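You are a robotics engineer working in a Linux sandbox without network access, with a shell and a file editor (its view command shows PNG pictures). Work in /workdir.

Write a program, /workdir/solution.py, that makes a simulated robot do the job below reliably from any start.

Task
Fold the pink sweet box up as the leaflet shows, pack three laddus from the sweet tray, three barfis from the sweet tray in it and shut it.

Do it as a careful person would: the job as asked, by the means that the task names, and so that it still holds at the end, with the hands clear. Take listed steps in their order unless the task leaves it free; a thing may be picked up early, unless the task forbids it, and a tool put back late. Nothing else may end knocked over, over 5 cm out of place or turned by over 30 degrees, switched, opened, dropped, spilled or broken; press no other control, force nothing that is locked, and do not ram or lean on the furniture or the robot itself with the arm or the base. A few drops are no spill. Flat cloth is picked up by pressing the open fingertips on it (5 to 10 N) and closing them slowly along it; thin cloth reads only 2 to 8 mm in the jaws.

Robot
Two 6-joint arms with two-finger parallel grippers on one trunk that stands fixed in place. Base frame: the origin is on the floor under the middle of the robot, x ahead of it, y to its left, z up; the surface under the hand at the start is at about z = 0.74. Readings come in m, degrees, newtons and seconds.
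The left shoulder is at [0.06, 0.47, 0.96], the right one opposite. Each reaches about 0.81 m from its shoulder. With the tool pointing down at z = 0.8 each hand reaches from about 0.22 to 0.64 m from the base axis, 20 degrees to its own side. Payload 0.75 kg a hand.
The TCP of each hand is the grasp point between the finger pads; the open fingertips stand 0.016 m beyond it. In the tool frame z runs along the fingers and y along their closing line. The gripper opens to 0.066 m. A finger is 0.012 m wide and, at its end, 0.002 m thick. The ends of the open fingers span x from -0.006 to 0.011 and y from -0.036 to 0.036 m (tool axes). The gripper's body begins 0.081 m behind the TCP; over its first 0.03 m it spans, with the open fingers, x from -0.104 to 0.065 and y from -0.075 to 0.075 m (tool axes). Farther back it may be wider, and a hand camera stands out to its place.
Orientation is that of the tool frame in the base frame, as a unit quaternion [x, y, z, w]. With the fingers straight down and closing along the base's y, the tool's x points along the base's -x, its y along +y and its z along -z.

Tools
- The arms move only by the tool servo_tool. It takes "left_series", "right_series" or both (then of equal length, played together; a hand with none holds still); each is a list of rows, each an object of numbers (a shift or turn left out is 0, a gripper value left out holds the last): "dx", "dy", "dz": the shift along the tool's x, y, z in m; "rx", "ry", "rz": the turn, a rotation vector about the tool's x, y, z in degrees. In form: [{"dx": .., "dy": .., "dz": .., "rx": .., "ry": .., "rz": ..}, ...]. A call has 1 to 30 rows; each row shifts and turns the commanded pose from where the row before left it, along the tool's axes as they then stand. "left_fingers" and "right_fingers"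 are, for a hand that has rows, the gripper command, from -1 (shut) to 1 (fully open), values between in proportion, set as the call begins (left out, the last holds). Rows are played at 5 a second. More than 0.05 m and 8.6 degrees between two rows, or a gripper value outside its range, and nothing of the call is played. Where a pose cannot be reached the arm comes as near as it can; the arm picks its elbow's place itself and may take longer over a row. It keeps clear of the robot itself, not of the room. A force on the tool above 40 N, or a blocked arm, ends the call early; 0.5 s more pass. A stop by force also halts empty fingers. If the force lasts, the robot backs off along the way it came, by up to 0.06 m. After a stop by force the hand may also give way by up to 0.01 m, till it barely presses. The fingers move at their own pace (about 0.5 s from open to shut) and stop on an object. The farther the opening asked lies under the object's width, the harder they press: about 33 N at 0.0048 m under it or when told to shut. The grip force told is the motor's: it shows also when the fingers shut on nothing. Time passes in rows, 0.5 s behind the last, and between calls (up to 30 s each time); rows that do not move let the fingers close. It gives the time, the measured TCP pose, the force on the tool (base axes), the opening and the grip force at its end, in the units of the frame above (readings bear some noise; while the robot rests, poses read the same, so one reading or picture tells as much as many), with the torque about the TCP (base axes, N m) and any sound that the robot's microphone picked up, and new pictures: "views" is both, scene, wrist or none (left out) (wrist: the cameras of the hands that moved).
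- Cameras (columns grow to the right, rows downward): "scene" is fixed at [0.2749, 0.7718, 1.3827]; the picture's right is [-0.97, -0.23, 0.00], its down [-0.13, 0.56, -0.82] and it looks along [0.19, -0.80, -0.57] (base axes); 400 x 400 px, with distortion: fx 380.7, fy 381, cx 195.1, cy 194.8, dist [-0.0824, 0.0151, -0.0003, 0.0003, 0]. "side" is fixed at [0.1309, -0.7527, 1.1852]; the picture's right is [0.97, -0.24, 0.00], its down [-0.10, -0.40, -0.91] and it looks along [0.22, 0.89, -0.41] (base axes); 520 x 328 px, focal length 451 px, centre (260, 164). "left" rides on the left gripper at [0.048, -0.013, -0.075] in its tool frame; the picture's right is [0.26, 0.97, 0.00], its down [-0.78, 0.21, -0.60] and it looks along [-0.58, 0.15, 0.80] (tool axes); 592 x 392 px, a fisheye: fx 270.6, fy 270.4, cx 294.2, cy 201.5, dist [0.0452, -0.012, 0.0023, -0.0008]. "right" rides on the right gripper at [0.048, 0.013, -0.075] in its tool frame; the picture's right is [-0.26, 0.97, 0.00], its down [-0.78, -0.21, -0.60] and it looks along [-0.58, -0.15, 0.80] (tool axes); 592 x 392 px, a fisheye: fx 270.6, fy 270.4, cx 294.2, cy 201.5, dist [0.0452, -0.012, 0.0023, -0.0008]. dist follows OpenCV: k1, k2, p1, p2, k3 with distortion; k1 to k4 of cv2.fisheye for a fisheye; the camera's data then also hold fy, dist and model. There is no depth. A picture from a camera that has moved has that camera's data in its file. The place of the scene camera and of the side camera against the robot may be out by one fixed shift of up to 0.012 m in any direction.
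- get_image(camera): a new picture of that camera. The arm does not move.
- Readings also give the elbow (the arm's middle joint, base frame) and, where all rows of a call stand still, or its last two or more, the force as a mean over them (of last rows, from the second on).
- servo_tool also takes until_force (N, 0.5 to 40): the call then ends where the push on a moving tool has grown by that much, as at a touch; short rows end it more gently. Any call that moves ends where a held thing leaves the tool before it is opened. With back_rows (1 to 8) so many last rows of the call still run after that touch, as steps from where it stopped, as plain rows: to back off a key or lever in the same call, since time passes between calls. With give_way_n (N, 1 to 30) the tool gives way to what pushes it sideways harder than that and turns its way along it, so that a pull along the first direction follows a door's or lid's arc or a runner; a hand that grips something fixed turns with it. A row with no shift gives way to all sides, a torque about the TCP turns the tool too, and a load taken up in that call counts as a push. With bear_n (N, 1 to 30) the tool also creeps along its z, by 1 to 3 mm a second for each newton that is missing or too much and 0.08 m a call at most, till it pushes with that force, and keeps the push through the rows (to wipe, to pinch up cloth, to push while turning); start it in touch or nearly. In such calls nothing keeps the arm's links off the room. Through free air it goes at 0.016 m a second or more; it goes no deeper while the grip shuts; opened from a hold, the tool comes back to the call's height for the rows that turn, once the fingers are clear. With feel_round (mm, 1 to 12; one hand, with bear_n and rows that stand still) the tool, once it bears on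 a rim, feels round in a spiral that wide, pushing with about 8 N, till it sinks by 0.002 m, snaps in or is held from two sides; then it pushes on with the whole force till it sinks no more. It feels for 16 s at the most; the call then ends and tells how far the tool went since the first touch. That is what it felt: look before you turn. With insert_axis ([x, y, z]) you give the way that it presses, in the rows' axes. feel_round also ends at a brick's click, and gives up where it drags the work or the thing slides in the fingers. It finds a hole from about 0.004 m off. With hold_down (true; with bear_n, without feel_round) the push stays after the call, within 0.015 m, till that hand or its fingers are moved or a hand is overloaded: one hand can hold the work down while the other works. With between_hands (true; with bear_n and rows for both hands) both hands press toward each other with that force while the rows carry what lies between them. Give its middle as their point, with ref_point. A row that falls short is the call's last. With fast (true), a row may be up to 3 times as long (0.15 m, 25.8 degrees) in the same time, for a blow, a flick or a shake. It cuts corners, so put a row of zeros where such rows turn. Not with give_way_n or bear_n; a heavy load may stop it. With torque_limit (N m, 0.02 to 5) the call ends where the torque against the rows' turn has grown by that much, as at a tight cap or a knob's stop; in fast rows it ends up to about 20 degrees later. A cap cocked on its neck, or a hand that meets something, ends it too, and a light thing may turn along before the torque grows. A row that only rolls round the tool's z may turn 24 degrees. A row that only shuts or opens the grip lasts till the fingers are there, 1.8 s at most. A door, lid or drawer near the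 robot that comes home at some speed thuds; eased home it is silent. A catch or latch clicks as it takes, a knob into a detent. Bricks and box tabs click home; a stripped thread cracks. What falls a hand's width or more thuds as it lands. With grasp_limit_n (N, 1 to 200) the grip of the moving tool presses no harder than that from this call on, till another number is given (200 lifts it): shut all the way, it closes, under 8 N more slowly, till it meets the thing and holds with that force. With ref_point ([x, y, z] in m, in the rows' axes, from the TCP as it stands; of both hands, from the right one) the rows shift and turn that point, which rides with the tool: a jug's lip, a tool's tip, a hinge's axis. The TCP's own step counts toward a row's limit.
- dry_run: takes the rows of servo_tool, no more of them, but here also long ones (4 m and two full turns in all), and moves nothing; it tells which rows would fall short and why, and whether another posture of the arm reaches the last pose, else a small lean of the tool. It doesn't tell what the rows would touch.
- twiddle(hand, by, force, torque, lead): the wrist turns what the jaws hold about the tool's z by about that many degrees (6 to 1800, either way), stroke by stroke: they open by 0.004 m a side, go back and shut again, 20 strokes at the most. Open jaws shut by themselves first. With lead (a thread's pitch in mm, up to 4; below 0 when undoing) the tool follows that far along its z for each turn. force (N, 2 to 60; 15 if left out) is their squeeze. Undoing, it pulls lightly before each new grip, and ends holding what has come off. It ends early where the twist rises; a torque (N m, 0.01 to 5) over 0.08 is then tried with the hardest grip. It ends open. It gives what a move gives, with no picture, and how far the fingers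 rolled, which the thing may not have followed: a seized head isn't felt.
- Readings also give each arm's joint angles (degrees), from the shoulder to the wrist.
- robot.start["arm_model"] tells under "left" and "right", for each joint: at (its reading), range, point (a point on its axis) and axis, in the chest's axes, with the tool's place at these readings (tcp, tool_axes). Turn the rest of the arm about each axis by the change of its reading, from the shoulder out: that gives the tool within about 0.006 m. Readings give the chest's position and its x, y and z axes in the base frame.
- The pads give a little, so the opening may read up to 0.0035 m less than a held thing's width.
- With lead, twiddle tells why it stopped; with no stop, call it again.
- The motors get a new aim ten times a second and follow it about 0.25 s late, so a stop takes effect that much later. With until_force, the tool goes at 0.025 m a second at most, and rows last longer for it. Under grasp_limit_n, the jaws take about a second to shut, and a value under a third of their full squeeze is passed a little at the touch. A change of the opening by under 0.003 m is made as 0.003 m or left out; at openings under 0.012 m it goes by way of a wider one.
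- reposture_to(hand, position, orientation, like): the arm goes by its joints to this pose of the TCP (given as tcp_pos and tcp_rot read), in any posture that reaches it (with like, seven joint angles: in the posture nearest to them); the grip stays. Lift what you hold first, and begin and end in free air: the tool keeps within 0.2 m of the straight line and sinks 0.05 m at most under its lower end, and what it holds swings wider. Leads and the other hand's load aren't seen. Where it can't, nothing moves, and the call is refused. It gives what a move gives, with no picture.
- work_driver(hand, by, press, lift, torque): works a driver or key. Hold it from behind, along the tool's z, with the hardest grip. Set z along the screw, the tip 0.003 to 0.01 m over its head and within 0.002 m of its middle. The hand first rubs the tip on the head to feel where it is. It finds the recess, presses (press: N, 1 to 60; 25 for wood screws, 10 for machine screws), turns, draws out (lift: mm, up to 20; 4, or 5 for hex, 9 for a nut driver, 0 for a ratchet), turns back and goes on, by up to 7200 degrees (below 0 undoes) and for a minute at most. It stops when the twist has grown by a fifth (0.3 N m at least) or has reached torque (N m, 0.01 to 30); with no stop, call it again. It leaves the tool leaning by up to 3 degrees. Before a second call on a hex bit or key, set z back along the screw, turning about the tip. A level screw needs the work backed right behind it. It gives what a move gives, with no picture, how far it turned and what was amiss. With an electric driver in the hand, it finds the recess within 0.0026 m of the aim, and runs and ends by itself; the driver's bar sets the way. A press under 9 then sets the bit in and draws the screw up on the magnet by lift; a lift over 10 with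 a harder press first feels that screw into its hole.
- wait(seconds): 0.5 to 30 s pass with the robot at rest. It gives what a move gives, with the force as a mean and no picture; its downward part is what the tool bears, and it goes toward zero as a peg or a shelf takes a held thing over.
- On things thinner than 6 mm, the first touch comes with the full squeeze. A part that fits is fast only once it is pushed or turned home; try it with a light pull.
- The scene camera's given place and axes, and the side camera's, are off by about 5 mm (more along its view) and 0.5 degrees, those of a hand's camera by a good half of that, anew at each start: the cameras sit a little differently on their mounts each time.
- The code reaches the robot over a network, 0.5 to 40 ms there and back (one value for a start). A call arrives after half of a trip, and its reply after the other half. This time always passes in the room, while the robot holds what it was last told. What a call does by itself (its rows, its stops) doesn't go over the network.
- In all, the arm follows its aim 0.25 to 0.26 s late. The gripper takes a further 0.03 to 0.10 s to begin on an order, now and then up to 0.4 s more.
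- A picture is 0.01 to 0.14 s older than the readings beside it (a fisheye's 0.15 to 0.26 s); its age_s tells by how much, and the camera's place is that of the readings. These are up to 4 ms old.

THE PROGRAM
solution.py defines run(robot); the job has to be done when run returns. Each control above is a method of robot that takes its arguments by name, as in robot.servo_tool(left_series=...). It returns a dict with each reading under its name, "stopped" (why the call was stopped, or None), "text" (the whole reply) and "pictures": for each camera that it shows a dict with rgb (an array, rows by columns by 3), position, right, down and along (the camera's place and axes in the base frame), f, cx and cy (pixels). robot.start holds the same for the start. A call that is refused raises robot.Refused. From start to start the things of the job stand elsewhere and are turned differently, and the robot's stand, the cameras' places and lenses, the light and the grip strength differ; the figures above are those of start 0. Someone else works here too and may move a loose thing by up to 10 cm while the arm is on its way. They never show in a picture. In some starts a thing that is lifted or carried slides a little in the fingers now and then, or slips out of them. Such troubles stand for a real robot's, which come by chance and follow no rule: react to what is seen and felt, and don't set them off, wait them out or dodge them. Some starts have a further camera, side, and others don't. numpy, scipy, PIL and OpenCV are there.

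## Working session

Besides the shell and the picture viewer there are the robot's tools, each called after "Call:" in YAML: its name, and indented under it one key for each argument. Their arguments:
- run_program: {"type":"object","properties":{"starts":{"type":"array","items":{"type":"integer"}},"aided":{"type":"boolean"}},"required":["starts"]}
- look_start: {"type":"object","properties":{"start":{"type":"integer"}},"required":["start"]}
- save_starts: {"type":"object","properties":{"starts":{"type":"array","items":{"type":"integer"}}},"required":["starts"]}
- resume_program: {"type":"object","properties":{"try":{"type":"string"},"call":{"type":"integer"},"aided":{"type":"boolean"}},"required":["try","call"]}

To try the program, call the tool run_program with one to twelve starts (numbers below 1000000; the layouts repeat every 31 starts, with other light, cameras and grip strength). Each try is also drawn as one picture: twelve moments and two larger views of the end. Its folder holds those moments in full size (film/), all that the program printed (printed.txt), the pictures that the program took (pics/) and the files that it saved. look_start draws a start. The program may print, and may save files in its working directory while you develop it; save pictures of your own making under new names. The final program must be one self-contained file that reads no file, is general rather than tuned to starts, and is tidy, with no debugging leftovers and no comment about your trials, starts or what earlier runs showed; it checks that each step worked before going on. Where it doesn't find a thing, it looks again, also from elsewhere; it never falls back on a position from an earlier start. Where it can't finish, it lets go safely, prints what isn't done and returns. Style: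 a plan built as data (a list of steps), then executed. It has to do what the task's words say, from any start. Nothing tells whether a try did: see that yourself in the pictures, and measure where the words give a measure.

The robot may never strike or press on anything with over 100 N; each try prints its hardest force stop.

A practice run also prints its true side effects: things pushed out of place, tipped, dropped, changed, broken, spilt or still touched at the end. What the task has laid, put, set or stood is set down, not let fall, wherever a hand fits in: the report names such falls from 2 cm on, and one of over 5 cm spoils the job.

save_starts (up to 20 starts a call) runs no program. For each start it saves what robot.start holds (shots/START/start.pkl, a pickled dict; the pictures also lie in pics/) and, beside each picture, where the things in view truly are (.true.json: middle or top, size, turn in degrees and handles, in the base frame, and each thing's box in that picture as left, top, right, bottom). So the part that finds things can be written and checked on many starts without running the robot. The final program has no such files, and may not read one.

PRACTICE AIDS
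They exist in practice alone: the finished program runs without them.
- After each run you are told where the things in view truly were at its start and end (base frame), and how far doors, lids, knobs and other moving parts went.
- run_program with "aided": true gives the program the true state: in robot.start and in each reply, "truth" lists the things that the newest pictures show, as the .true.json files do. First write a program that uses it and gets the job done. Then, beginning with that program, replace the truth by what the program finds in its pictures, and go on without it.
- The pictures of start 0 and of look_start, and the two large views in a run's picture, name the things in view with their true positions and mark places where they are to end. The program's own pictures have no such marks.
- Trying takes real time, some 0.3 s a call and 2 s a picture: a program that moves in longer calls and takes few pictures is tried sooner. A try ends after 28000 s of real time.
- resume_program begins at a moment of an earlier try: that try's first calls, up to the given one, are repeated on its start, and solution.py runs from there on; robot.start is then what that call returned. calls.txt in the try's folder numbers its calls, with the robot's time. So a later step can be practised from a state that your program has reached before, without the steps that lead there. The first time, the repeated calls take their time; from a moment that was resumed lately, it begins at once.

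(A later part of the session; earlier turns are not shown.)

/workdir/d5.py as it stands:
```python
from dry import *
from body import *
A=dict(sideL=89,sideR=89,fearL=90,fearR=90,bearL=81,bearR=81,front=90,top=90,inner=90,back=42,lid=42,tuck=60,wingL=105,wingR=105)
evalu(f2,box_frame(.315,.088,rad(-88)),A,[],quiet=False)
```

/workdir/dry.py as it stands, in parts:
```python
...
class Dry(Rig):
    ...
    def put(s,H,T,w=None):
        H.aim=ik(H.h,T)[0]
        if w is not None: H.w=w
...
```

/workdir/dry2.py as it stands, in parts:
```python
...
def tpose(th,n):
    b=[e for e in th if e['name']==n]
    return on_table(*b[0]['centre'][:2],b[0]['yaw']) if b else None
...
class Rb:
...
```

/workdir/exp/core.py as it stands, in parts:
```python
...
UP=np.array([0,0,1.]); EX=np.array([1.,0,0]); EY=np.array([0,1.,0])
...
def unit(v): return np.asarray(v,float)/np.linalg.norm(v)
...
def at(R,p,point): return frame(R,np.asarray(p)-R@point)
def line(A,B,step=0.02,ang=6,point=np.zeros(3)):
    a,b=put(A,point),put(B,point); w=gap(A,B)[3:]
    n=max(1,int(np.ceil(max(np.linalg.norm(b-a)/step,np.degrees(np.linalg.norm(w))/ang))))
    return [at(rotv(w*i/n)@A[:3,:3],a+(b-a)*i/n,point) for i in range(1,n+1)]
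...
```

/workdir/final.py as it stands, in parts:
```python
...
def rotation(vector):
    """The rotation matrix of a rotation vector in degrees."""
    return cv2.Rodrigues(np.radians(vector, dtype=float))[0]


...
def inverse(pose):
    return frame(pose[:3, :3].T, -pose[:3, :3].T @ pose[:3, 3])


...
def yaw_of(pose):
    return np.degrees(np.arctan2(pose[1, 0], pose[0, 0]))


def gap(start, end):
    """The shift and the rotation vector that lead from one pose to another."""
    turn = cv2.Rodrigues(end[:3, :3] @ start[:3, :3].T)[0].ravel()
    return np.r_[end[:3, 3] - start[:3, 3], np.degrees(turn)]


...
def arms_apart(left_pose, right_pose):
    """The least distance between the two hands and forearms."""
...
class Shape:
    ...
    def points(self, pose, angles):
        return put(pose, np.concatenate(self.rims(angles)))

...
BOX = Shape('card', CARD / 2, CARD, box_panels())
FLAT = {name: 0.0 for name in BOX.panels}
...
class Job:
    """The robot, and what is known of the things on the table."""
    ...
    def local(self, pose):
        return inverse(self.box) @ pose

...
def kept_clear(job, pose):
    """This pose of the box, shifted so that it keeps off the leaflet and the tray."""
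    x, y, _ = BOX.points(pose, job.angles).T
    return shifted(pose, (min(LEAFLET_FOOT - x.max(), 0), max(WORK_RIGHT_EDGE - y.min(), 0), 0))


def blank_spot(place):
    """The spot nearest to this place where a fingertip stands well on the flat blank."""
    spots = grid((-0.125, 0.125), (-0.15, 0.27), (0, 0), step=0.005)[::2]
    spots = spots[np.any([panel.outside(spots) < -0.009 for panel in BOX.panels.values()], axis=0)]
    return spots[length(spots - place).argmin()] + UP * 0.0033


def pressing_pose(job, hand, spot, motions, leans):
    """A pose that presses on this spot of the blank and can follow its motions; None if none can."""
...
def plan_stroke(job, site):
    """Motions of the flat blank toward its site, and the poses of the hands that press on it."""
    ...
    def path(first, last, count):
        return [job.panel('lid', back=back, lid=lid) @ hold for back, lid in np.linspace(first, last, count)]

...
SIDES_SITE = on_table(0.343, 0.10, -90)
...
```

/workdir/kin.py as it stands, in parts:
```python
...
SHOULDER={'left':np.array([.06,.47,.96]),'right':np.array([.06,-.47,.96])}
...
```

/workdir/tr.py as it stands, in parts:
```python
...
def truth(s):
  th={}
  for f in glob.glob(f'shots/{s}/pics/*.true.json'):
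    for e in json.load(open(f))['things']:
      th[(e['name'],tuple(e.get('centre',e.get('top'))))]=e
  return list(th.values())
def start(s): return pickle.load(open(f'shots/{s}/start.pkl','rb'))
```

```bash
cd /workdir && cat src/h_folding.py src/i_packing.py
```

```text
# --------------------------------------------------------------------------------------- folding

def on_blank(panel_frame, x, y, off=0):
    return put(panel_frame, mm(x, y, off))


def pin(job, hand, place, attitude):
    """Holds the box down with the shut fingers on its base."""
    axes = leaning(*attitude)
    hand.point = low_corner(axes)
    hover(job, hand, hand.at(axes, mm(*place, 73)), 0)
    hand.through([hand.at(axes, mm(*place, 3.3))])
    hand.stay(3, push=-UP * 18)


def lift_edge(job, hand, name, axes, edge, outward):
    """A fingertip slides over the table to a flat panel's edge and takes it up by friction."""
    force, top = 11, 41
    hand.through([hand.at(axes, edge + outward * 0.007 + UP * 0.012)], 0.02, free=True)
    places = ([edge + outward * 0.006 + UP * MM * height for height in (6, 3, 0.5, 0, 0)]
              + [edge + outward * MM * distance for distance in (4.5, 3, 1.5, 0, 0, 0)])
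    pushes = [-UP * down for down in (0, 0, 0, 3, 7)] + [
        -outward * inward - UP * 6 for inward in np.linspace(0, force + 2, 7)[1:]]
    hand.move([hand.at(axes, place) for place in places], push=pushes)
    centre, axis = BOX.crease(name, FLAT)
    touch, angles = put(hand.pose(), hand.point), np.r_[0, 2, np.arange(4.5, top, 3)]
    hand.move([hand.at(rotation(axis * 0.6 * angle) @ axes, put(about(centre, axis, angle), touch))
               for angle in angles],
              push=[rotation(axis * angle) @ (UP * 2 * ramp(angle, 0, 10) - outward * force)
                    for angle in angles])
    held = length(hand.miss()) < 0.008
    hand.through([hand.at(axes, put(hand.goal(), hand.point) + outward * 0.012)], push=NO_PUSH)
    return held


def fold_side(job, side, pin_place, pin_attitude):
    """Lifts a side by its edge, then gets a finger behind it and bends it well past upright."""
    hand, helper, name = job.hands[side], job.hands[OTHER[side]], f'{side} side'
    outward, opening, depth, top = X * hand.sign, 0.04, 0.010, 140
    axes, edge = leaning(-90, 9 * hand.sign), mm(136.5 * hand.sign, 0, 0)
    centre, axis = BOX.crease(name, FLAT)

    def behind(angle, radius=0.045):
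        return centre + rotation(axis * angle) @ (outward * radius - UP * CARD / 2)

    def under(angle):
        return np.maximum(behind(angle) - UP * depth, [-1, -1, 0])

    pin(job, helper, pin_place, pin_attitude)
    hand.point = low_corner(axes, np.sign(axes[:, 1] @ outward), opening)
    hover(job, hand, hand.at(axes, edge + outward * 0.007 + UP * 0.06), opening)
    rest = max(job.angles[name], 14)
    if job.angles[name] < 10:
        any(lift_edge(job, hand, name, axes, edge, outward) for _ in range(3))
    hand.through([hand.at(axes, under(rest) + outward * 0.008)], 0.005)
    hand.through([hand.at(axes, under(rest))], 0.004)
    angles = np.arange(rest, 90, 6)
    hand.move([hand.at(axes, under(angle)) for angle in angles],
              push=[rotation(axis * angle) @ (UP * 3 - outward * 4 * cos(angle)) for angle in angles])
    axes = leaning(-90, 25 * hand.sign)
    hand.through([hand.at(axes, behind(angle, 0.035)) for angle in np.linspace(90, top, 9)],
                 push=rotation(axis * top) @ UP * 4)
    job.wait(12)
    hand.through([hand.at(axes, behind(angle, 0.038)) for angle in np.arange(top - 10, 64, -12)],
                 push=NO_PUSH)
    job.angles[name] = 83
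    hand.rise(0.05)
    helper.rise(0.08)


def touching(panel, panel_frame, pose, surface, off):
    """This pose, shifted along the panel's normal till the surface is `off` from its outer face."""
    points = put(inverse(panel_frame) @ pose, surface)
    depth = max(points[panel.outside(points) < 0, 2], default=0)
    return shifted(pose, -panel_frame[:3, 2] * (CARD / 2 + depth + off))


def fold_ear(job, side, end, pin_place, pin_attitude, first_lean, last_lean, most_spin, radius):
    """The flat inside of a finger, turning with the ear, bends it well past square."""
    hand, helper = job.hands[side], job.hands[OTHER[side]]
    name, wall, toward = f'{side} {end} ear', f'{side} side', 1 if end == 'back' else -1
    opening, top, standing = 0.045, 148, job.angles[wall]
    finger = np.sign(leaning(-90)[0, 1] * hand.sign)

    def pose(angle, off=0.0):
        lean = np.add(first_lean, np.subtract(last_lean, first_lean) * ramp(angle, 40, 110))
        axes = leaning(-90 + hand.sign * toward * min(angle, most_spin), *lean)
        wall_angle = np.interp(angle, [0, 50, 90, 150], [standing, min(standing, 84), min(standing, 82), 74])
        ear = job.panel(name, **{wall: wall_angle, name: angle})
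        place = on_blank(ear, hand.sign * (99.5 + 8 * ramp(angle, 40, 90)), toward * (65.7 + radius))
        return touching(BOX.panels[name], ear, hand.at(axes, place), finger_surface(finger, opening), off)

    pin(job, helper, pin_place, pin_attitude)
    hand.point = tip(finger, opening)
    hover(job, hand, shifted(pose(0, 0.012), UP * 0.06), opening)
    hand.through([pose(0, 0.008)])
    for angles in ((0, 15, 30), (45, 60, 75, 90), np.linspace(105, top, 4)):
        hand.through([pose(angle) for angle in angles])
    job.wait(8)
    hand.through([pose(angle, 0.003) for angle in np.arange(top - 15, 69, -15)], 0.012)
    job.angles.update({name: 84, wall: 73})
    hand.rise(0.055)
    helper.rise(0.08)


def square_side(job, side):
    wall = f'{side} side'
    take_wall(job, job.left, wall, wall_pose(wall, -90))
    job.angles[wall] = 84
    job.left.let_go(0.025, 0.06)


def tip_over(job, hand, name, top):
    """Tips the held box over a crease, so that the table bends the panel beyond it."""
    centre, axis = BOX.crease(name, job.angles)
    held, angles = hand.goal(), np.linspace(0, top, 11)
    hand.point = put(inverse(held), centre + axis * (axis @ (held[:3, 3] - centre)))
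    path = [about(centre, axis, -angle) @ held for angle in angles]
    hand.move(path, push=[-UP * 6 * ramp(angle, 0, 8) for angle in angles])
    job.wait(8)
    hand.move(path[::-1], push=NO_PUSH)
    hand.point = tip()


def crease_front(job):
    """Creases the front wall far enough for a finger to get under it."""
    hand, ear = job.right, job.panel('right front ear')
    across = ear[:3, 2]
    down = unit(across * across[2] - UP)
    hand.point = tip()
    pose = hand.at(np.c_[np.cross(across, down), across, down], on_blank(ear, 112, -92))
    hover(job, hand, shifted(pose, -down * 0.06), 0.035)
    hand.through([pose], 0.012)
    hand.grip(0.001, 0.006)
    tip_over(job, hand, 'front', 32)
    job.angles['front'] = 15
    hand.let_go(0.025, 0.06)


def roll_front(job):
    """One finger raises the front wall and rolls the inner wall over the ears; then both pinch it."""
    hand, opening, rest = job.right, 0.054, job.angles['front']
    finger = np.sign(leaning(180)[1, 1])

    def on_inner(front, top, inner, radius):
        return on_blank(job.panel('inner', front=front, top=top, inner=inner), 0, -120.8 - radius, -1.4)

    def pose(front, top, inner, back=0.0):
        total, depth = front + top + inner, 0.015
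        axes = leaning(180, 0, np.interp(total, [15, 45, 180], [-4, -12, -15]))
        if total < 104:
            point = tip(finger, opening) + Y * finger * finger_thickness(depth) - UP * depth
            return at(axes, on_inner(front, top, inner, 44) - Y * back, point)
        place = on_inner(front, top, inner, np.interp(total, [104, 150], [29, 31]))
        return at(axes, place - mm(0, sin(total), cos(total)) * 1.5, tip(finger, opening + 0.003))

    pin(job, job.left, (0, 54), (180, 0, 33))
    hand.point = tip(finger, opening)
    hover(job, hand, shifted(pose(rest, 0, 0, 0.014), UP * 0.04), opening)
    hand.through([pose(rest, 0, 0, 0.012)])
    hand.through([pose(*angles) for angles in np.linspace((rest, 0, 0), (92, 42, 14), 13)], 0.008, push=Y * 3)
    hand.through([pose(*angles) for angles in np.linspace((91, 42, 14), (91, 70, 22), 4)[1:]], 0.008,
                 push=Y * 3 - UP * 5)
    for total in (190, 205, 220, 235, 247):
        top, lean = np.interp(total, [180, 225], [70, 90]), np.interp(total, [200, 262], [-15, 0])
        place = on_inner(90, top, total - 90 - top, np.interp(total, [180, 240], [31, 33]))
        opening = (place[1] + 0.0704) / cos(lean)
        hand.point = tip(finger, opening)
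        hand.through([hand.at(leaning(180, 0, lean), place)], 0.006, opening=opening,
                     push=-UP * np.interp(total, [190, 235], [7, 16]))
    hand.point = tip(-finger, opening)
    hand.through([hand.at(leaning(180), mm(0, -70.4, 9))], 0.003, push=-UP * 18)
    hand.point = tip()
    hand.through([hand.at(leaning(180), mm(0, FRONT_WALL_MIDDLE, 9))] * 3, 0.003, opening=0, push=-UP * 2)
    job.wait(2)
    job.angles.update({'front': 90, 'top': 78, 'inner': 100, 'left side': 88, 'right side': 88,
                       'left front ear': 89, 'right front ear': 89})
    hand.let_go(0.025, 0.06)
    job.left.rise(0.08)


def lock_front(job):
    """Presses on the front wall's top, so that the inner wall's tabs click into their slots."""
    hand, axes = job.right, leaning(90)
    hand.point = tip()
    hover(job, hand, hand.at(axes, mm(0, FRONT_WALL_MIDDLE, 95)), 0.05)
    hand.through([hand.at(axes, mm(0, FRONT_WALL_MIDDLE, 54))], free=True)
    hand.move([hand.at(axes, mm(0, FRONT_WALL_MIDDLE, 46.5))] * 8, push=-UP * 24)
    job.wait(2)
    job.angles.update(top=90, inner=90)
    hand.rise(0.05)


def crease_back(job):
    take_wall(job, job.left, 'front', wall_pose('front', 180))
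    tip_over(job, job.left, 'back', 94)
    job.angles['back'] = 43
    job.left.let_go(0.035, 0.06)


def in_plane(panel_frame, direction, flip):
    """Axes of a hand that pinches this panel, its fingers along that direction of the blank."""
    along, across = panel_frame[:3, :3] @ [cos(direction), sin(direction), 0], panel_frame[:3, 2] * flip
    return np.c_[np.cross(across, along), across, along]


def clasp(job, hand, name, place, direction, flip, opening, back, look=False):
    """Pinches a raised panel from its edge."""
    panel = job.panel(name)
    hand.point = tip()
    pose = hand.at(in_plane(panel, direction, flip), on_blank(panel, *place))
    if look:
        hover(job, hand, pose @ frame(origin=-UP * back), opening)
    else:
        hand.swing(pose @ frame(origin=-UP * back), opening=opening)
    hand.through([pose], 0.012, free=True)
    hand.grip(0.001, 0.008)


def lid_hold(job, hand):
    return inverse(job.panel('lid')) @ hand.pose()


def follow_lid(job, hand, hold):
    """Takes the lid's place from the hand that holds it."""
    hand.check_hold(0.001)
    job.box = job.box @ hand.pose() @ inverse(hold) @ inverse(job.panel('lid'))


def raise_lid(job):
    """Creases the lid, which then stands about upright; the left hand keeps hold of it."""
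    hand = job.left
    clasp(job, hand, 'lid', (-68, 196), -33, 1, 0.05, 0.06, look=True)
    hold, start, top = lid_hold(job, hand), (job.angles['back'], job.angles['lid']), (78, 64)

    def path(first, last, count):
        return [job.panel('lid', back=back, lid=lid) @ hold for back, lid in np.linspace(first, last, count)]

    hand.through(path(start, top, 14), push=-UP * 3)
    job.wait(8)
    hand.through(path(top, (50, 34), 8), push=NO_PUSH)
    job.angles.update(back=42, lid=42)
    follow_lid(job, hand, hold)
    return hold


def bend_flap(job, hand, name, place, direction, flip):
    """Pinches a flap of the held lid and turns it square; it springs back about half way."""
    top, start = 95, job.angles[name]
    clasp(job, hand, name, place, direction, flip, 0.035, 0.05)
    (centre, axis), held = BOX.crease(name, job.angles), hand.goal()
    hand.move([about(centre, axis, angle - start) @ held for angle in np.linspace(start, top, 21)[1:]])
    job.wait(5)
    job.angles[name] = 55
    hand.move([about(centre, axis, angle - start) @ held for angle in np.linspace(top, 55, 7)[1:]])
    hand.let_go(0.025, 0.05)


def flatten_wing(job, hand):
    """With one finger behind the lid, the other folds the bent wing flat on it; the hand keeps hold."""
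    name, lid, radius, opening = f'{hand.name} wing', job.panel('lid'), 0.027, 0.05
    finger, inside, outward = hand.sign, lid[:3, 2], lid[:3, 0] * hand.sign
    axes = in_plane(lid, 90 + 105 * hand.sign, finger)
    crease = on_blank(lid, 86.8 * hand.sign, 180)

    def pose(angle, opening, off=0.0):
        along = outward * cos(angle) + inside * sin(angle)
        behind = outward * sin(angle) - inside * cos(angle)
        place = crease + along * radius + behind * (CARD / 2 + off) + outward * 0.0013
        return at(axes, place, tip(finger, opening))

    start = job.angles[name] - 15
    hand.point = tip(finger, opening)
    hand.swing(pose(start, opening, 0.004) @ frame(origin=-UP * 0.04), opening=opening)
    hand.through([pose(start, opening, 0.006)], 0.012, free=True)
    hand.through([pose(angle, opening) for angle in np.linspace(start, 100, 6)], push=-outward * 5)
    for angle in (120, 140):
        opening = radius * sin(angle) + 0.006
        hand.point = tip(finger, opening)
        hand.through([pose(angle, opening)], 0.004, opening=opening, push=-outward * 5 * sin(angle))
    hand.point = tip()
    hand.through([hand.at(axes, crease - outward * 0.019 + inside * CARD / 2)] * 4, 0.004,
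                 opening=0, push=NO_PUSH)
    job.angles[name] = 172
    job.play({each: Move([each.pose()] * 2, None, NO_PUSH) for each in job.hands.values()})


def fold_flaps(job):
    """The hands take turns at holding the lid, while the other one folds its flaps."""
    left, right = job.left, job.right
    hold = raise_lid(job)
    for name, place, direction, flip in (('tuck', (48, 258), 202, -1), ('right wing', (104, 192), 236, 1)):
        if job.angles[name] < 35:
            bend_flap(job, right, name, place, direction, flip)
            follow_lid(job, left, hold)
    flatten_wing(job, right)
    follow_lid(job, left, hold)
    hold = lid_hold(job, right)
    left.let_go(0.04, 0.06)
    follow_lid(job, right, hold)
    bend_flap(job, left, 'left wing', (-104, 192), -60, -1)
    follow_lid(job, right, hold)
    flatten_wing(job, left)
    right.let_go(0.06, 0.07)
    job.wait(4)
    left.let_go(0.06, 0.07)
    job.angles.update({'left wing': 100, 'right wing': 100})


def stop_front(job, hand):
    """Sets both fingertips against the front wall."""
    axes = leaning(90, 0, -30)
    hand.point = tip() + X * 0.005
    hover(job, hand, hand.at(axes, mm(0, -90, 70)), 0.06)
    hand.through([hand.at(axes, mm(0, -80, 22)), hand.at(axes, mm(0, -71, 22))], free=True)


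def shut_lid(job):
    """The left hand lays the lid down, one finger behind the back wall; the right one guides the tuck in."""
    left, right, opening = job.left, job.right, 0.064
    finger = -np.sign(leaning(180)[1, 1])

    def on_lid(back, lid, off=0.0):
        place = on_blank(job.panel('lid', back=back, lid=lid), 0, 169, -2.4 - off)
        lean = np.degrees(np.arccos(np.clip((0.0704 - place[1]) / opening, -1, 1)))
        return left.at(leaning(180, 0, min(lean, 50)), place)

    def on_tuck(lid, tuck, off=0.0):
        flap = job.panel('tuck', back=88, lid=lid, tuck=tuck)
        return right.at(leaning(90, 0, -33), on_blank(flap, 0, 264, -1.4 - off))

    stop_front(job, right)
    left.point = tip(finger, opening)
    start, tuck, tucked = (job.angles['back'], job.angles['lid']), job.angles['tuck'], 110
    hover(job, left, shifted(on_lid(*start, 30), UP * 0.04), opening)
    left.through([on_lid(*start, 8)], free=True)
    for states in (np.linspace(start, (70, 46), 5), np.linspace((75, 46), (88, 62), 6)):
        inward = job.panel('lid', back=states[-1][0], lid=states[-1][1])[:3, 2]
        left.through([on_lid(*state) for state in states], push=inward * 4)
    job.angles.update(back=88, lid=62)
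    right.through([shifted(right.goal(), -Y * 0.03), shifted(on_tuck(62, tuck - 10, 10), -Y * 0.03),
                   on_tuck(62, tuck - 10, 6)], 0.012, opening=0.05, free=True)
    job.play({right: Move(right.straight([on_tuck(62, angle) for angle in np.linspace(tuck, tucked, 7)]),
                          None, Y * 4),
              left: Move([left.goal()] * 6, None, -Y * 4 - UP)})
    for angles in ((66, 70, 74), (77.5, 81)):
        job.play({right: Move([on_tuck(angle, tucked) for angle in angles]),
                  left: Move([on_lid(88, angle) for angle in angles], None, -Y * 4 - UP * 3)})
    job.play({right: Move(right.straight([shifted(right.goal(), mm(0, -25, 10))]), None, NO_PUSH),
              left: Move([left.goal()] * 3, None, -UP * 5)})
    left.move([on_lid(90, angle) for angle in (83, 86, 88, 90, 90)], push=-UP * 14)
    job.wait(5)
    job.angles.update({'back': 88, 'lid': 93, 'tuck': 87, 'left back ear': 88, 'right back ear': 88})
    left.rise(0.06)
    right.rise(0.04)
# ----------------------------------------------------------------------- the tray and the sweets

TRAY_LEFT_LIMIT = -0.10
TRAY_POSTS = ((0.33, -0.15, 1.05), (0.28, -0.02, 1.08), (0.42, -0.24, 1.05))
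RIM_SPOTS = [(x, y) for x in (-82, 82) for y in (-37, 37)] + [(0, -122), (0, 122)]
SLOTS = {'laddu': [mm(x, 30) for x in (-49, 49, 0)], 'barfi': [mm(x, -14) for x in (-49, 49, 0)]}
SWEET_LEAN, SWEET_GRIP, TRAVEL_HEIGHT = 18, 3, 0.057


def tray_views(job):
    for eye in TRAY_POSTS:
        target = np.array([0.42, -0.14, TABLE]) if job.tray is None else job.tray[:3, 3]
        job.right.swing(job.local(aimed(eye, target, 0)), opening=WIDE_OPEN, look=True)
        yield job.right.view()


def find_tray(job):
    for view in tray_views(job):
        pose = fit_tray(view, job.tray)
        if pose is not None:
            job.tray = pose
            return
    raise Trouble('the tray is not to be seen')


def turned_like(pose, other):
    """The tray's pose, told with the one of its two ends ahead that is nearer to the other pose's."""
    return on_table(*pose[:2, 3], yaw_of(other) + wrap(yaw_of(pose) - yaw_of(other), 180))


def tray_route(job, goal):
    return [job.tray, *line(job.tray, turned_like(goal, job.tray), 0.008, 2.5)]


def shift_tray(job, goal):
    """Pinches the tray's rim and slides it to the goal."""
    hand, route = job.right, tray_route(job, goal)
    grips = [at(leaning(flip + (90 if x else 0)), mm(x, y, 7.5), tip())
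             for (x, y), flip in product(RIM_SPOTS, (0, 180))]
    grip = max(grips, key=lambda pose: room(hand.name, [place @ pose for place in (*route[::3], route[-1])]))
    hand.point = tip()
    hand.swing(job.local(shifted(job.tray @ grip, UP * 0.07)), opening=0.034, look=True)
    fit = fit_edges([hand.view()], TRAY, job.tray, {}, {}, (16, 10, 6, 4))
    if not (is_good(fit) and is_near(fit.pose, job.tray, 0.012, 6)):
        raise Trouble('the tray is not where it was')
    job.tray = fit.pose
    hand.through([job.local(job.tray @ grip)], free=True)
    hand.grip(0.001, 0.008, 4, grasp_limit_n=200)
    route = tray_route(job, goal)
    hand.move([job.local(place @ grip) for place in route[1:]])
    job.tray = route[-1]
    hand.let_go(0.025, 0.07)


def tray_is_aside(job):
    find_tray(job)
    go_home(job, job.right)
    return TRAY.points(job.tray, {})[:, 1].max() < TRAY_LEFT_LIMIT + 0.008


def put_tray_aside(job):
    find_tray(job)
    if job.tray_home is None:
        job.tray_home = job.tray
    if TRAY.points(job.tray, {})[:, 1].max() > TRAY_LEFT_LIMIT:
        x, y = job.tray[:2, 3]
        shift_tray(job, on_table(np.clip(x, 0.39, 0.44), min(y, TRAY_LEFT_LIMIT - 0.088), 90))


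def tray_is_home(job):
    find_tray(job)
    go_home(job, job.right)
    return is_near(job.tray, turned_like(job.tray_home, job.tray), 0.02, 10)


def put_tray_back(job):
    """Pushes the box off the tray's place, if it stands on it, and slides the tray there."""
    if tray_is_home(job):
        return
    inspect(job)
    x, y, _ = np.concatenate([TRAY.points(job.local(pose), {}) for pose in tray_route(job, job.tray_home)]).T
    overlap = y[np.abs(x) < 0.11].max(initial=-1) + 0.085
    if overlap > 0 and job.angles['inner'] > 70:
        stop_front(job, job.right)
        job.right.through([shifted(job.right.goal(), Y * overlap)], 0.006)
        job.box = job.box @ frame(origin=Y * overlap)
        job.right.through([shifted(job.right.goal(), mm(0, -20, 60))])
        inspect(job)
    shift_tray(job, job.tray_home)


def is_in_box(job, sweet):
    return (np.abs(job.local(sweet.pose)[:2, 3]) < INSIDE + 0.008).all()


def count_packed(job, kind):
    """Looks into the box and counts the sweets of this kind."""
    hand = job.right
    hand.point = tip()
    hover(job, hand, hand.at(leaning(90, 0, -SWEET_LEAN), mm(0, -25, 135)), WIDE_OPEN)
    view = hand.view()
    sweets = [sweet for each in KINDS for sweet in find_sweets(view, each) if is_in_box(job, sweet)]
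    job.packed = [(sweet.kind, job.local(sweet.pose)[:2, 3]) for sweet in sweets]
    return sum(sweet.kind == kind for sweet in sweets)


def free_slot(job, kind):
    taken = np.array([place for _, place in job.packed] + [(1, 1)])
    spare = list(grid((-0.05, 0.05), (-0.02, 0.034), step=0.006))
    return max(SLOTS[kind] + SLOTS['barfi'] + SLOTS['laddu'] + spare,
               key=lambda slot: min(length(taken - slot).min(), 0.039))


def grasp_on(sweet, spin):
    """The hand's pose on a sweet, in the sweet's frame; the hand leans back from its own x."""
    kind, axes = KINDS[sweet.kind], rotation(UP * (spin - 90)) @ leaning(90, 0, -SWEET_LEAN)
    return at(axes, UP * kind.height / 2 + axes[:, 2] * (kind.height / 2 - kind.grip) / cos(SWEET_LEAN), tip())


def choose_spin(job, sweet, others):
    """The way to take a sweet that the arm reaches, with room for the fingers and little turning."""
    obstacles = np.concatenate([BOX.points(job.box, job.angles)]
                               + [put(other.pose, KINDS[other.kind].hull) for other in others])

    def merit(spin):
        pose = sweet.pose @ grasp_on(sweet, spin)
        fingers = put(pose, np.r_[finger_surface(-1, 0.056), finger_surface(1, 0.056), HAND_BODY])
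        clearance = cKDTree(obstacles).query(fingers)[0].min() / MM - 8
        turn = wrap(yaw_of(sweet.pose) + spin - yaw_of(job.box) - 90)
        return min(room('right', [pose]), clearance, 3) - abs(turn) / 90

    return max(range(0, 360, 90 if sweet.kind == 'barfi' else 15), key=merit)


def take_sweet(job, kind):
    """Takes a sweet that is not yet packed; returns the hand's pose on it, its x along the sweet's Y."""
    hand = job.right
    for view in tray_views(job):
        sweets = [sweet for each in KINDS for sweet in find_sweets(view, each) if not is_in_box(job, sweet)]
        wanted = [sweet for sweet in sweets if sweet.kind == kind]
        if wanted:
            break
    else:
        raise Trouble(f'no {kind} is to be seen')
    sweet = min(wanted, key=lambda one: length(gap(one.pose, job.box)[:2]))
    grasp = grasp_on(sweet, choose_spin(job, sweet, [other for other in sweets if other is not sweet]))
    hand.point = tip()
    hand.swing(job.local(shifted(sweet.pose @ grasp, UP * 0.06)), opening=0.056, look=True)
    seen, share = fit_sweet(hand.view(), kind, sweet.pose[:3, 3])
    step = gap(sweet.pose, seen.pose)
    if share < 0.5 or length(step[:2]) > 0.015:
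        raise Trouble(f'the {kind} is not where it was')
    turn = wrap(step[5], 90) if kind == 'barfi' else 0
    pose = job.local(shifted(sweet.pose @ frame(rotation(UP * turn)), step[:3]) @ grasp)
    hand.through([shifted(pose, UP * 0.04), pose], 0.012, free=True)
    hand.grip(0.016, 0.05, 6, grasp_limit_n=SWEET_GRIP)
    return grasp_on(sweet, 90)


def pack(job, kind):
    hand = job.right
    grasp = take_sweet(job, kind)
    width = hand.reading('opening')
    place = shifted(grasp, np.r_[free_slot(job, kind), CARD])
    hand.through([shifted(hand.goal(), UP * (TRAVEL_HEIGHT - TRAY_FLOOR)),
                  shifted(place, UP * (TRAVEL_HEIGHT - CARD))], 0.018, free=True, holding=True, look=True)
    hand.check_hold(0.7 * width)
    sight_box(job, hand)
    hand.through([shifted(place, UP * (TRAVEL_HEIGHT - CARD)), place], holding=True)
    hand.stay(3, opening=width + 0.009)
    hand.rise(0.07)
```

```bash
cd /workdir && time python dry2.py 0
```

```text
0 737 l5 r5 bring11:27 bring15:7 bring16:7
   TROUBLE lay the blank ready the box does not get to its place
   TROUBLE fold up the left side the box does not get to its place
   TROUBLE fold up the right side the box does not get to its place
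   TROUBLE fold in the right front ear the box does not get to its place
   TROUBLE fold in the right back ear the box does not get to its place
   TROUBLE fold in the left front ear the box does not get to its place
   TROUBLE fold in the left back ear the box does not get to its place
   TROUBLE square the left side the box does not get to its place
   TROUBLE square the right side the box does not get to its place
   11 r crease_front>hover>swing {'q2': -29, 'q3': -11, 'table': -130, 'box': 1, 'fing': -200}
   11 r crease_front>hover {'q2': -28, 'q3': -11, 'q5': -6, 'plat': 0, 'table': -124, 'box': 0}
   11 r crease_front {'q2': -24, 'q3': -11, 'q5': -11, 'plat': 2, 'table': -26, 'box': 0}
   11 r crease_front>grip>stay {'q2': -13, 'q3': -11, 'q5': 5}
   11 r crease_front>tip_over {'q2': -13, 'q3': -11, 'q5': 5, 'table': 13}
   11 r crease_front>tip_over {'q2': -13, 'q3': -11, 'q5': 5, 'table': 13}
   11 r crease_front>let_go>stay {'q2': -13, 'q3': -11, 'q5': 5}
   11 r crease_front>let_go {'q2': -11, 'q3': -11, 'q5': 1}
   11 lr check>watch {'q2': -5, 'q3': -6, 'q5': 4}
   13 r lock_front>hover>swing {'q6': 1}
   13 r lock_front {'q6': 1}
   13 r lock_front {'q6': 1}
   13 r lock_front>rise>stay {'q6': 1}
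   13 r lock_front>rise {'q6': 1}
   16 l bring>shift_box>take_wall {'plat': 10}
   16 l bring>shift_box {'box': 1}
   16 lr bring>watch {'fing': 2}
   22 l shut_lid {'box': 1}
real	0m14.797s
user	0m14.889s
sys	0m0.064s
```

```bash
cd /workdir && cat tr.py && cat solution.py && cat mont.py && cat last lg && ls runs | tail -3 && ls runs/049_start0 && python - <<'P'
import tr
for e in tr.truth(0): print(e)
P
```

```text
import json,pickle,glob,numpy as np
def truth(s):
  th={}
  for f in glob.glob(f'shots/{s}/pics/*.true.json'):
    for e in json.load(open(f))['things']:
      th[(e['name'],tuple(e.get('centre',e.get('top'))))]=e
  return list(th.values())
def start(s): return pickle.load(open(f'shots/{s}/start.pkl','rb'))
import sys; sys.path.insert(0,'/workdir')
from body import *
def run(robot):
    g=Rig(robot).resume('048_start0',242)
    try: f(g)
    except Stop as e: log('STOP',e)
import sys,cv2,numpy as np
def mont(files,cols,out,w=592,rot=True):
    ims=[]
    for f in files:
        im=cv2.imread(f)
        if rot and ('_left' in f or '_right' in f): im=cv2.rotate(im,cv2.ROTATE_180)
        h=int(w*392/592)
        s=min(w/im.shape[1],h/im.shape[0]); im=cv2.resize(im,None,fx=s,fy=s,interpolation=cv2.INTER_AREA if s<1 else cv2.INTER_CUBIC)
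        c=np.zeros((h,w,3),np.uint8); c[:im.shape[0],:im.shape[1]]=im[:h,:w]
        cv2.putText(c,f.split('/')[-1][:-4],(3,14),0,0.5,(0,255,255),1); ims.append(c)
    while len(ims)%cols: ims.append(np.zeros_like(ims[0]))
    cv2.imwrite(out,np.vstack([np.hstack(ims[i:i+cols]) for i in range(0,len(ims),cols)]))
if __name__=='__main__': mont(sys.argv[3:],int(sys.argv[1]),'v/m.png',int(sys.argv[2]))
#!/bin/bash
ls -d /workdir/runs/* | tail -1
#!/bin/bash
grep -v "pin over\|pin near\|pin press\| ease \| [a-z]* down e\| press \| rise \| ear over\| park \| push \| behind \|edge at" $(/workdir/last)/log.txt | awk '/!! unreach/{n++; if(n>3)next} {print}' | sed 's/,74[12],/,/; s/ o0.0 2[0-9.]*//g' | cut -c1-${1:-150}
grep -h "out of reach" $(/workdir/last)/log.txt | cut -c1-220 | head -2
047_start0
048_start0
049_start0
calls.txt
film
film.png
log.txt
pics
printed.txt
raw.pkl
solution.py
state.pkl
{'name': 'pink sweet box', 'centre': [0.381, 0.105, 0.741], 'size': [0.183, 0.138, 0.003], 'yaw': -58.0, 'tilt': 0, 'foot_top_z': [0.74, 0.743], 'box': [215, 56, 360, 171]}
{'name': 'laddu', 'centre': [0.314, -0.228, 0.76], 'size': [0.036, 0.036, 0.033], 'yaw': -97.0, 'tilt': 0, 'foot_top_z': [0.744, 0.777], 'box': [66, 33, 98, 68]}
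{'name': 'pink sweet box inside', 'top': [0.383, 0.106, 0.743], 'size': [0.156, 0.101], 'yaw': -58.0}
{'name': 'laddu', 'centre': [0.464, -0.22, 0.76], 'size': [0.036, 0.036, 0.033], 'yaw': -177.0, 'tilt': 0, 'foot_top_z': [0.744, 0.777], 'box': [84, 127, 105, 151]}
{'name': 'laddu', 'centre': [0.389, -0.224, 0.76], 'size': [0.036, 0.036, 0.033], 'yaw': -137.0, 'tilt': 0, 'foot_top_z': [0.744, 0.777], 'box': [74, 83, 100, 112]}
{'name': 'barfi', 'centre': [0.46, -0.144, 0.754], 'size': [0.036, 0.036, 0.02], 'yaw': 89.0, 'tilt': 0, 'foot_top_z': [0.744, 0.764], 'box': [120, 126, 146, 147]}
{'name': 'barfi', 'centre': [0.385, -0.148, 0.754], 'size': [0.036, 0.036, 0.02], 'yaw': 94.0, 'tilt': 0, 'foot_top_z': [0.744, 0.764], 'box': [111, 80, 145, 114]}
{'name': 'barfi', 'centre': [0.31, -0.152, 0.754], 'size': [0.036, 0.036, 0.02], 'yaw': 99.0, 'tilt': 0, 'foot_top_z': [0.744, 0.764], 'box': [104, 30, 147, 68]}
{'name': 'sweet tray', 'centre': [0.387, -0.186, 0.747], 'size': [0.17, 0.25, 0.014], 'yaw': 93.0, 'tilt': 0, 'foot_top_z': [0.74, 0.754], 'box': [33, -15, 184, 163]}
{'name': 'pink sweet box front wall', 'centre': [0.304, 0.056, 0.741], 'moves': 'turns', 'axis': [-0.53, 0.85, 0.0], 'pivot': [0.323, 0.069, 0.741], 'now': -0.0, 'shut_open': [90.0, 0.0], 'box': [201, 24, 342, 99]}
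{'name': 'pink sweet box wall top', 'centre': [0.282, 0.043, 0.741], 'moves': 'turns', 'axis': [-0.53, 0.85, 0.0], 'pivot': [0.285, 0.045, 0.741], 'now': -0.0, 'shut_open': [90.0, 0.0], 'box': [205, 21, 331, 69]}
{'name': 'pink sweet box inner wall', 'centre': [0.26, 0.029, 0.741], 'handles': [[0.248, 0.022, 0.741]], 'moves': 'turns', 'axis': [-0.53, 0.85, 0.0], 'pivot': [0.279, 0.041, 0.741], 'now': 0.0, 'shut_open': [90.0, 0.0], 'box': [189, -9, 330, 67]}
{'name': 'pink sweet box left front ear', 'centre': [0.241, 0.152, 0.741], 'handles': [[0.227, 0.132, 0.741]], 'moves': 'turns', 'axis': [-0.53, 0.85, 0.0], 'pivot': [0.265, 0.168, 0.741], 'now': -0.0, 'shut_open': [90.0, 0.0], 'box': [331, 10, 370, 59]}
{'name': 'pink sweet box left side', 'centre': [0.321, 0.202, 0.741], 'moves': 'turns', 'axis': [0.85, 0.53, 0.0], 'pivot': [0.333, 0.183, 0.741], 'now': 0.0, 'shut_open': [90.0, 0.0], 'box': [340, 47, 386, 139]}
{'name': 'pink sweet box right front ear', 'centre': [0.362, -0.041, 0.741], 'handles': [[0.341, -0.05, 0.741]], 'moves': 'turns', 'axis': [-0.53, 0.85, 0.0], 'pivot': [0.387, -0.027, 0.741], 'now': -0.0, 'shut_open': [90.0, 0.0], 'box': [178, 63, 220, 111]}
{'name': 'pink sweet box right side', 'centre': [0.442, 0.008, 0.741], 'moves': 'turns', 'axis': [-0.85, -0.53, 0.0], 'pivot': [0.43, 0.028, 0.741], 'now': 0.0, 'shut_open': [90.0, 0.0], 'box': [190, 97, 255, 178]}
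```

```bash
cd /workdir && cat > /tmp/dbg.py <<'P'
import sys; sys.path.insert(0,'/workdir')
from dry2 import *
rb=Rb(); rb.start=tr.start(0); job=Job(rb); th=tr.truth(0); job.box=tpose(th,'pink sweet box')
np.set_printoptions(precision=3)
for i in range(4):
    m,p=plan_stroke(job,SIDES_SITE)
    print(len(m),[h.name for h in p], gap(np.eye(4),m[-1]))
    job.box=job.box@m[-1]; print(job.box[:2,3],yaw_of(job.box))
print(BOX.points(SIDES_SITE,FLAT).min(0),BOX.points(SIDES_SITE,FLAT).max(0))
P
python /tmp/dbg.py; grep -n "def slide\|def drag\|def carry" -A28 ops.py | head -120
```

```text
9 ['left', 'right'] [ -0.002  -0.05    0.      0.      0.    -10.667]
[0.337 0.08 ] -68.66666666666666
8 ['left', 'right'] [ -0.009   0.002   0.      0.      0.    -10.667]
[0.336 0.089] -79.33333333333331
1 ['left'] [-0.  0.  0.  0.  0.  0.]
[0.336 0.089] -79.33333333333331
1 ['left'] [-0.  0.  0.  0.  0.  0.]
[0.336 0.089] -79.33333333333331
[ 0.178 -0.037  0.741] [0.624 0.237 0.741]
89:def carry(g,spots,goal,F=12,lag=.35):
90-    """two fingertips press on the blank and take it to the pose `goal`; spots: {hand:(xy, lean)}"""
91-    ax=lambda H,p,t:radial(H.h,p,t)
92-    for H,(xy,t) in spots.items():
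93-        Rl=ax(H,BP(g,*xy,0),t); tp=H.point=corner(Rl,0,0)
94-        g.swing(H,at(Rl,BP(g,*xy,70),tp),f=0,tag='pin over')
95-        g.go(H,at(Rl,BP(g,*xy,3.3),tp),tag='pin near',step=0.01)
96-    g.both({H:([H.goal()]*3,None,-UP*F) for H in spots},'press')
97-    B0=g.B; Bs=line(B0,goal,.006,1.5); mv={}
98-    for H,(xy,t) in spots.items():
99-        P=np.array([put(B@inv(B0),put(H.goal(),H.point)) for B in [B0]+Bs]); d=np.diff(P,axis=0); d/=np.linalg.norm(d,axis=1)[:,None]+1e-4
100-        mv[H]=([at(B[:3,:3]@B0[:3,:3].T@H.goal()[:3,:3],p,H.point) for B,p in zip(Bs,P[1:])],None,d*F*lag-UP*F)
101-    g.both(mv,'carry'); g.expect(goal)
102-    g.both({H:([H.goal()]*3,None,UP*0) for H in spots},'ease')
103-    g.both({H:(line(H.goal(),up(H.goal(),.07)),None,UP*0) for H in spots},'rise')
104-SITE_A=box_frame(.343,.10,rad(-90))
105-def side(g,s):
106-    H,O=(g.L,g.R) if s<0 else (g.R,g.L); n='sideL' if s<0 else 'sideR'
107-    lift(g,H,n,(s*136.5,0),(s,0),(-90,s*9,0)); overbend(g,H,n,(s*136.5,0),(s,0),14,140,hand=(-90,s*25,0))
108-def walls(g):
109-    L,R=g.L,g.R
110-    pin(g,R,(45,0),(-90,28,0)); side(g,-1); rise(g,R); park(g,R)
111-    pin(g,L,(-52,0),(-90,-26,0)); side(g,1)
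112-    rise(g,L)
113-def ears(g):
114-    L,R=g.L,g.R
115-    pin(g,L,(-39,49),(-83,-22,2)); ear(g,R,'fearR',-90,(15,15),(15,1),follow=84); rise(g,L)
116-    pin(g,L,(-38,-33),(-40,-22,2)); ear(g,R,'bearR',-90,(23,-4),(28,2),follow=72,r=34); rise(g,L); park(g,L)
117-    pin(g,R,(40,25),(-150,21,8)); ear(g,L,'fearL',-90,(-14,14),(-14,4),follow=83); rise(g,R)
```

```bash
cd /workdir && cat >> /tmp/dbg.py <<'P'
site=SIDES_SITE
middle=put(site,BLANK_MIDDLE)
goal = kept_clear(job, at(rotation(UP * -90), middle, BLANK_MIDDLE))
motions = line(np.eye(4), job.local(goal), 0.006, 1.5, BLANK_MIDDLE)
halfway = job.box @ motions[len(motions) // 2]
toward = unit((put(inverse(halfway), SHOULDER['right']) - BLANK_MIDDLE) * [1, 1, 0])
spots = {hand: BLANK_MIDDLE + toward * hand.sign * 0.105 for hand in job.hands.values()}
for h,s in spots.items(): print(h.name,s,blank_spot(s))
poses = {hand: pressing_pose(job, hand, blank_spot(spot), motions, (12, 22, 3, 32)) for hand, spot in spots.items()}
print(poses.values())
print([arms_apart(*(job.box @ motion @ pose for pose in poses.values())) for motion in (np.eye(4), motions[-1])])
P
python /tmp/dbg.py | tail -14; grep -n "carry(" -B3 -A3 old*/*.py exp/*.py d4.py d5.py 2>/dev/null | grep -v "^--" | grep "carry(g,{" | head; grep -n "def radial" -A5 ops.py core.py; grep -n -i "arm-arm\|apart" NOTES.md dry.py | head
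```

```text
[0.336 0.089] -79.33333333333331
1 ['left'] [-0.  0.  0.  0.  0.  0.]
[0.336 0.089] -79.33333333333331
[ 0.178 -0.037  0.741] [0.624 0.237 0.741]
left [-0.086  0.118  0.   ] [-0.076  0.127  0.003]
right [ 0.086 -0.002  0.   ] [ 0.081 -0.002  0.003]
dict_values([array([[-0.627, -0.768,  0.132, -0.073],
       [-0.752,  0.64 ,  0.159,  0.13 ],
       [-0.206,  0.   , -0.978,  0.019],
       [ 0.   ,  0.   ,  0.   ,  1.   ]]), array([[ 0.808, -0.564, -0.171,  0.077],
       [-0.552, -0.826,  0.116,  0.001],
       [-0.207,  0.001, -0.978,  0.019],
       [ 0.   ,  0.   ,  0.   ,  1.   ]])])
[np.float64(0.0197662852078288), np.float64(0.0197662852078288)]
old/ops.py:123:    carry(g,{g.L:((-20,170),radial('left',BP(g,-20,170,0),15)),g.R:((30,-40),radial('right',BP(g,30,-40,0),20))},SITE_A)
exp/ops.py:120:    carry(g,{g.L:((-108,92),12),g.R:((112,-40),12)},SITE_A)
core.py:130:def radial(h,p,tilt,spin=0):
core.py-131-    o=unit((SHOULDER[h]-p)*[1,1,0]); z=lean(o,tilt)
core.py-132-    return tool(z,o)@rz(np.radians(spin))
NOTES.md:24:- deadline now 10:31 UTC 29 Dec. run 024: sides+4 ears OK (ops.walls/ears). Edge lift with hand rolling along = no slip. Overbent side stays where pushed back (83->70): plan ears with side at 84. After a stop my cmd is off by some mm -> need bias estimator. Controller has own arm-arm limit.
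```

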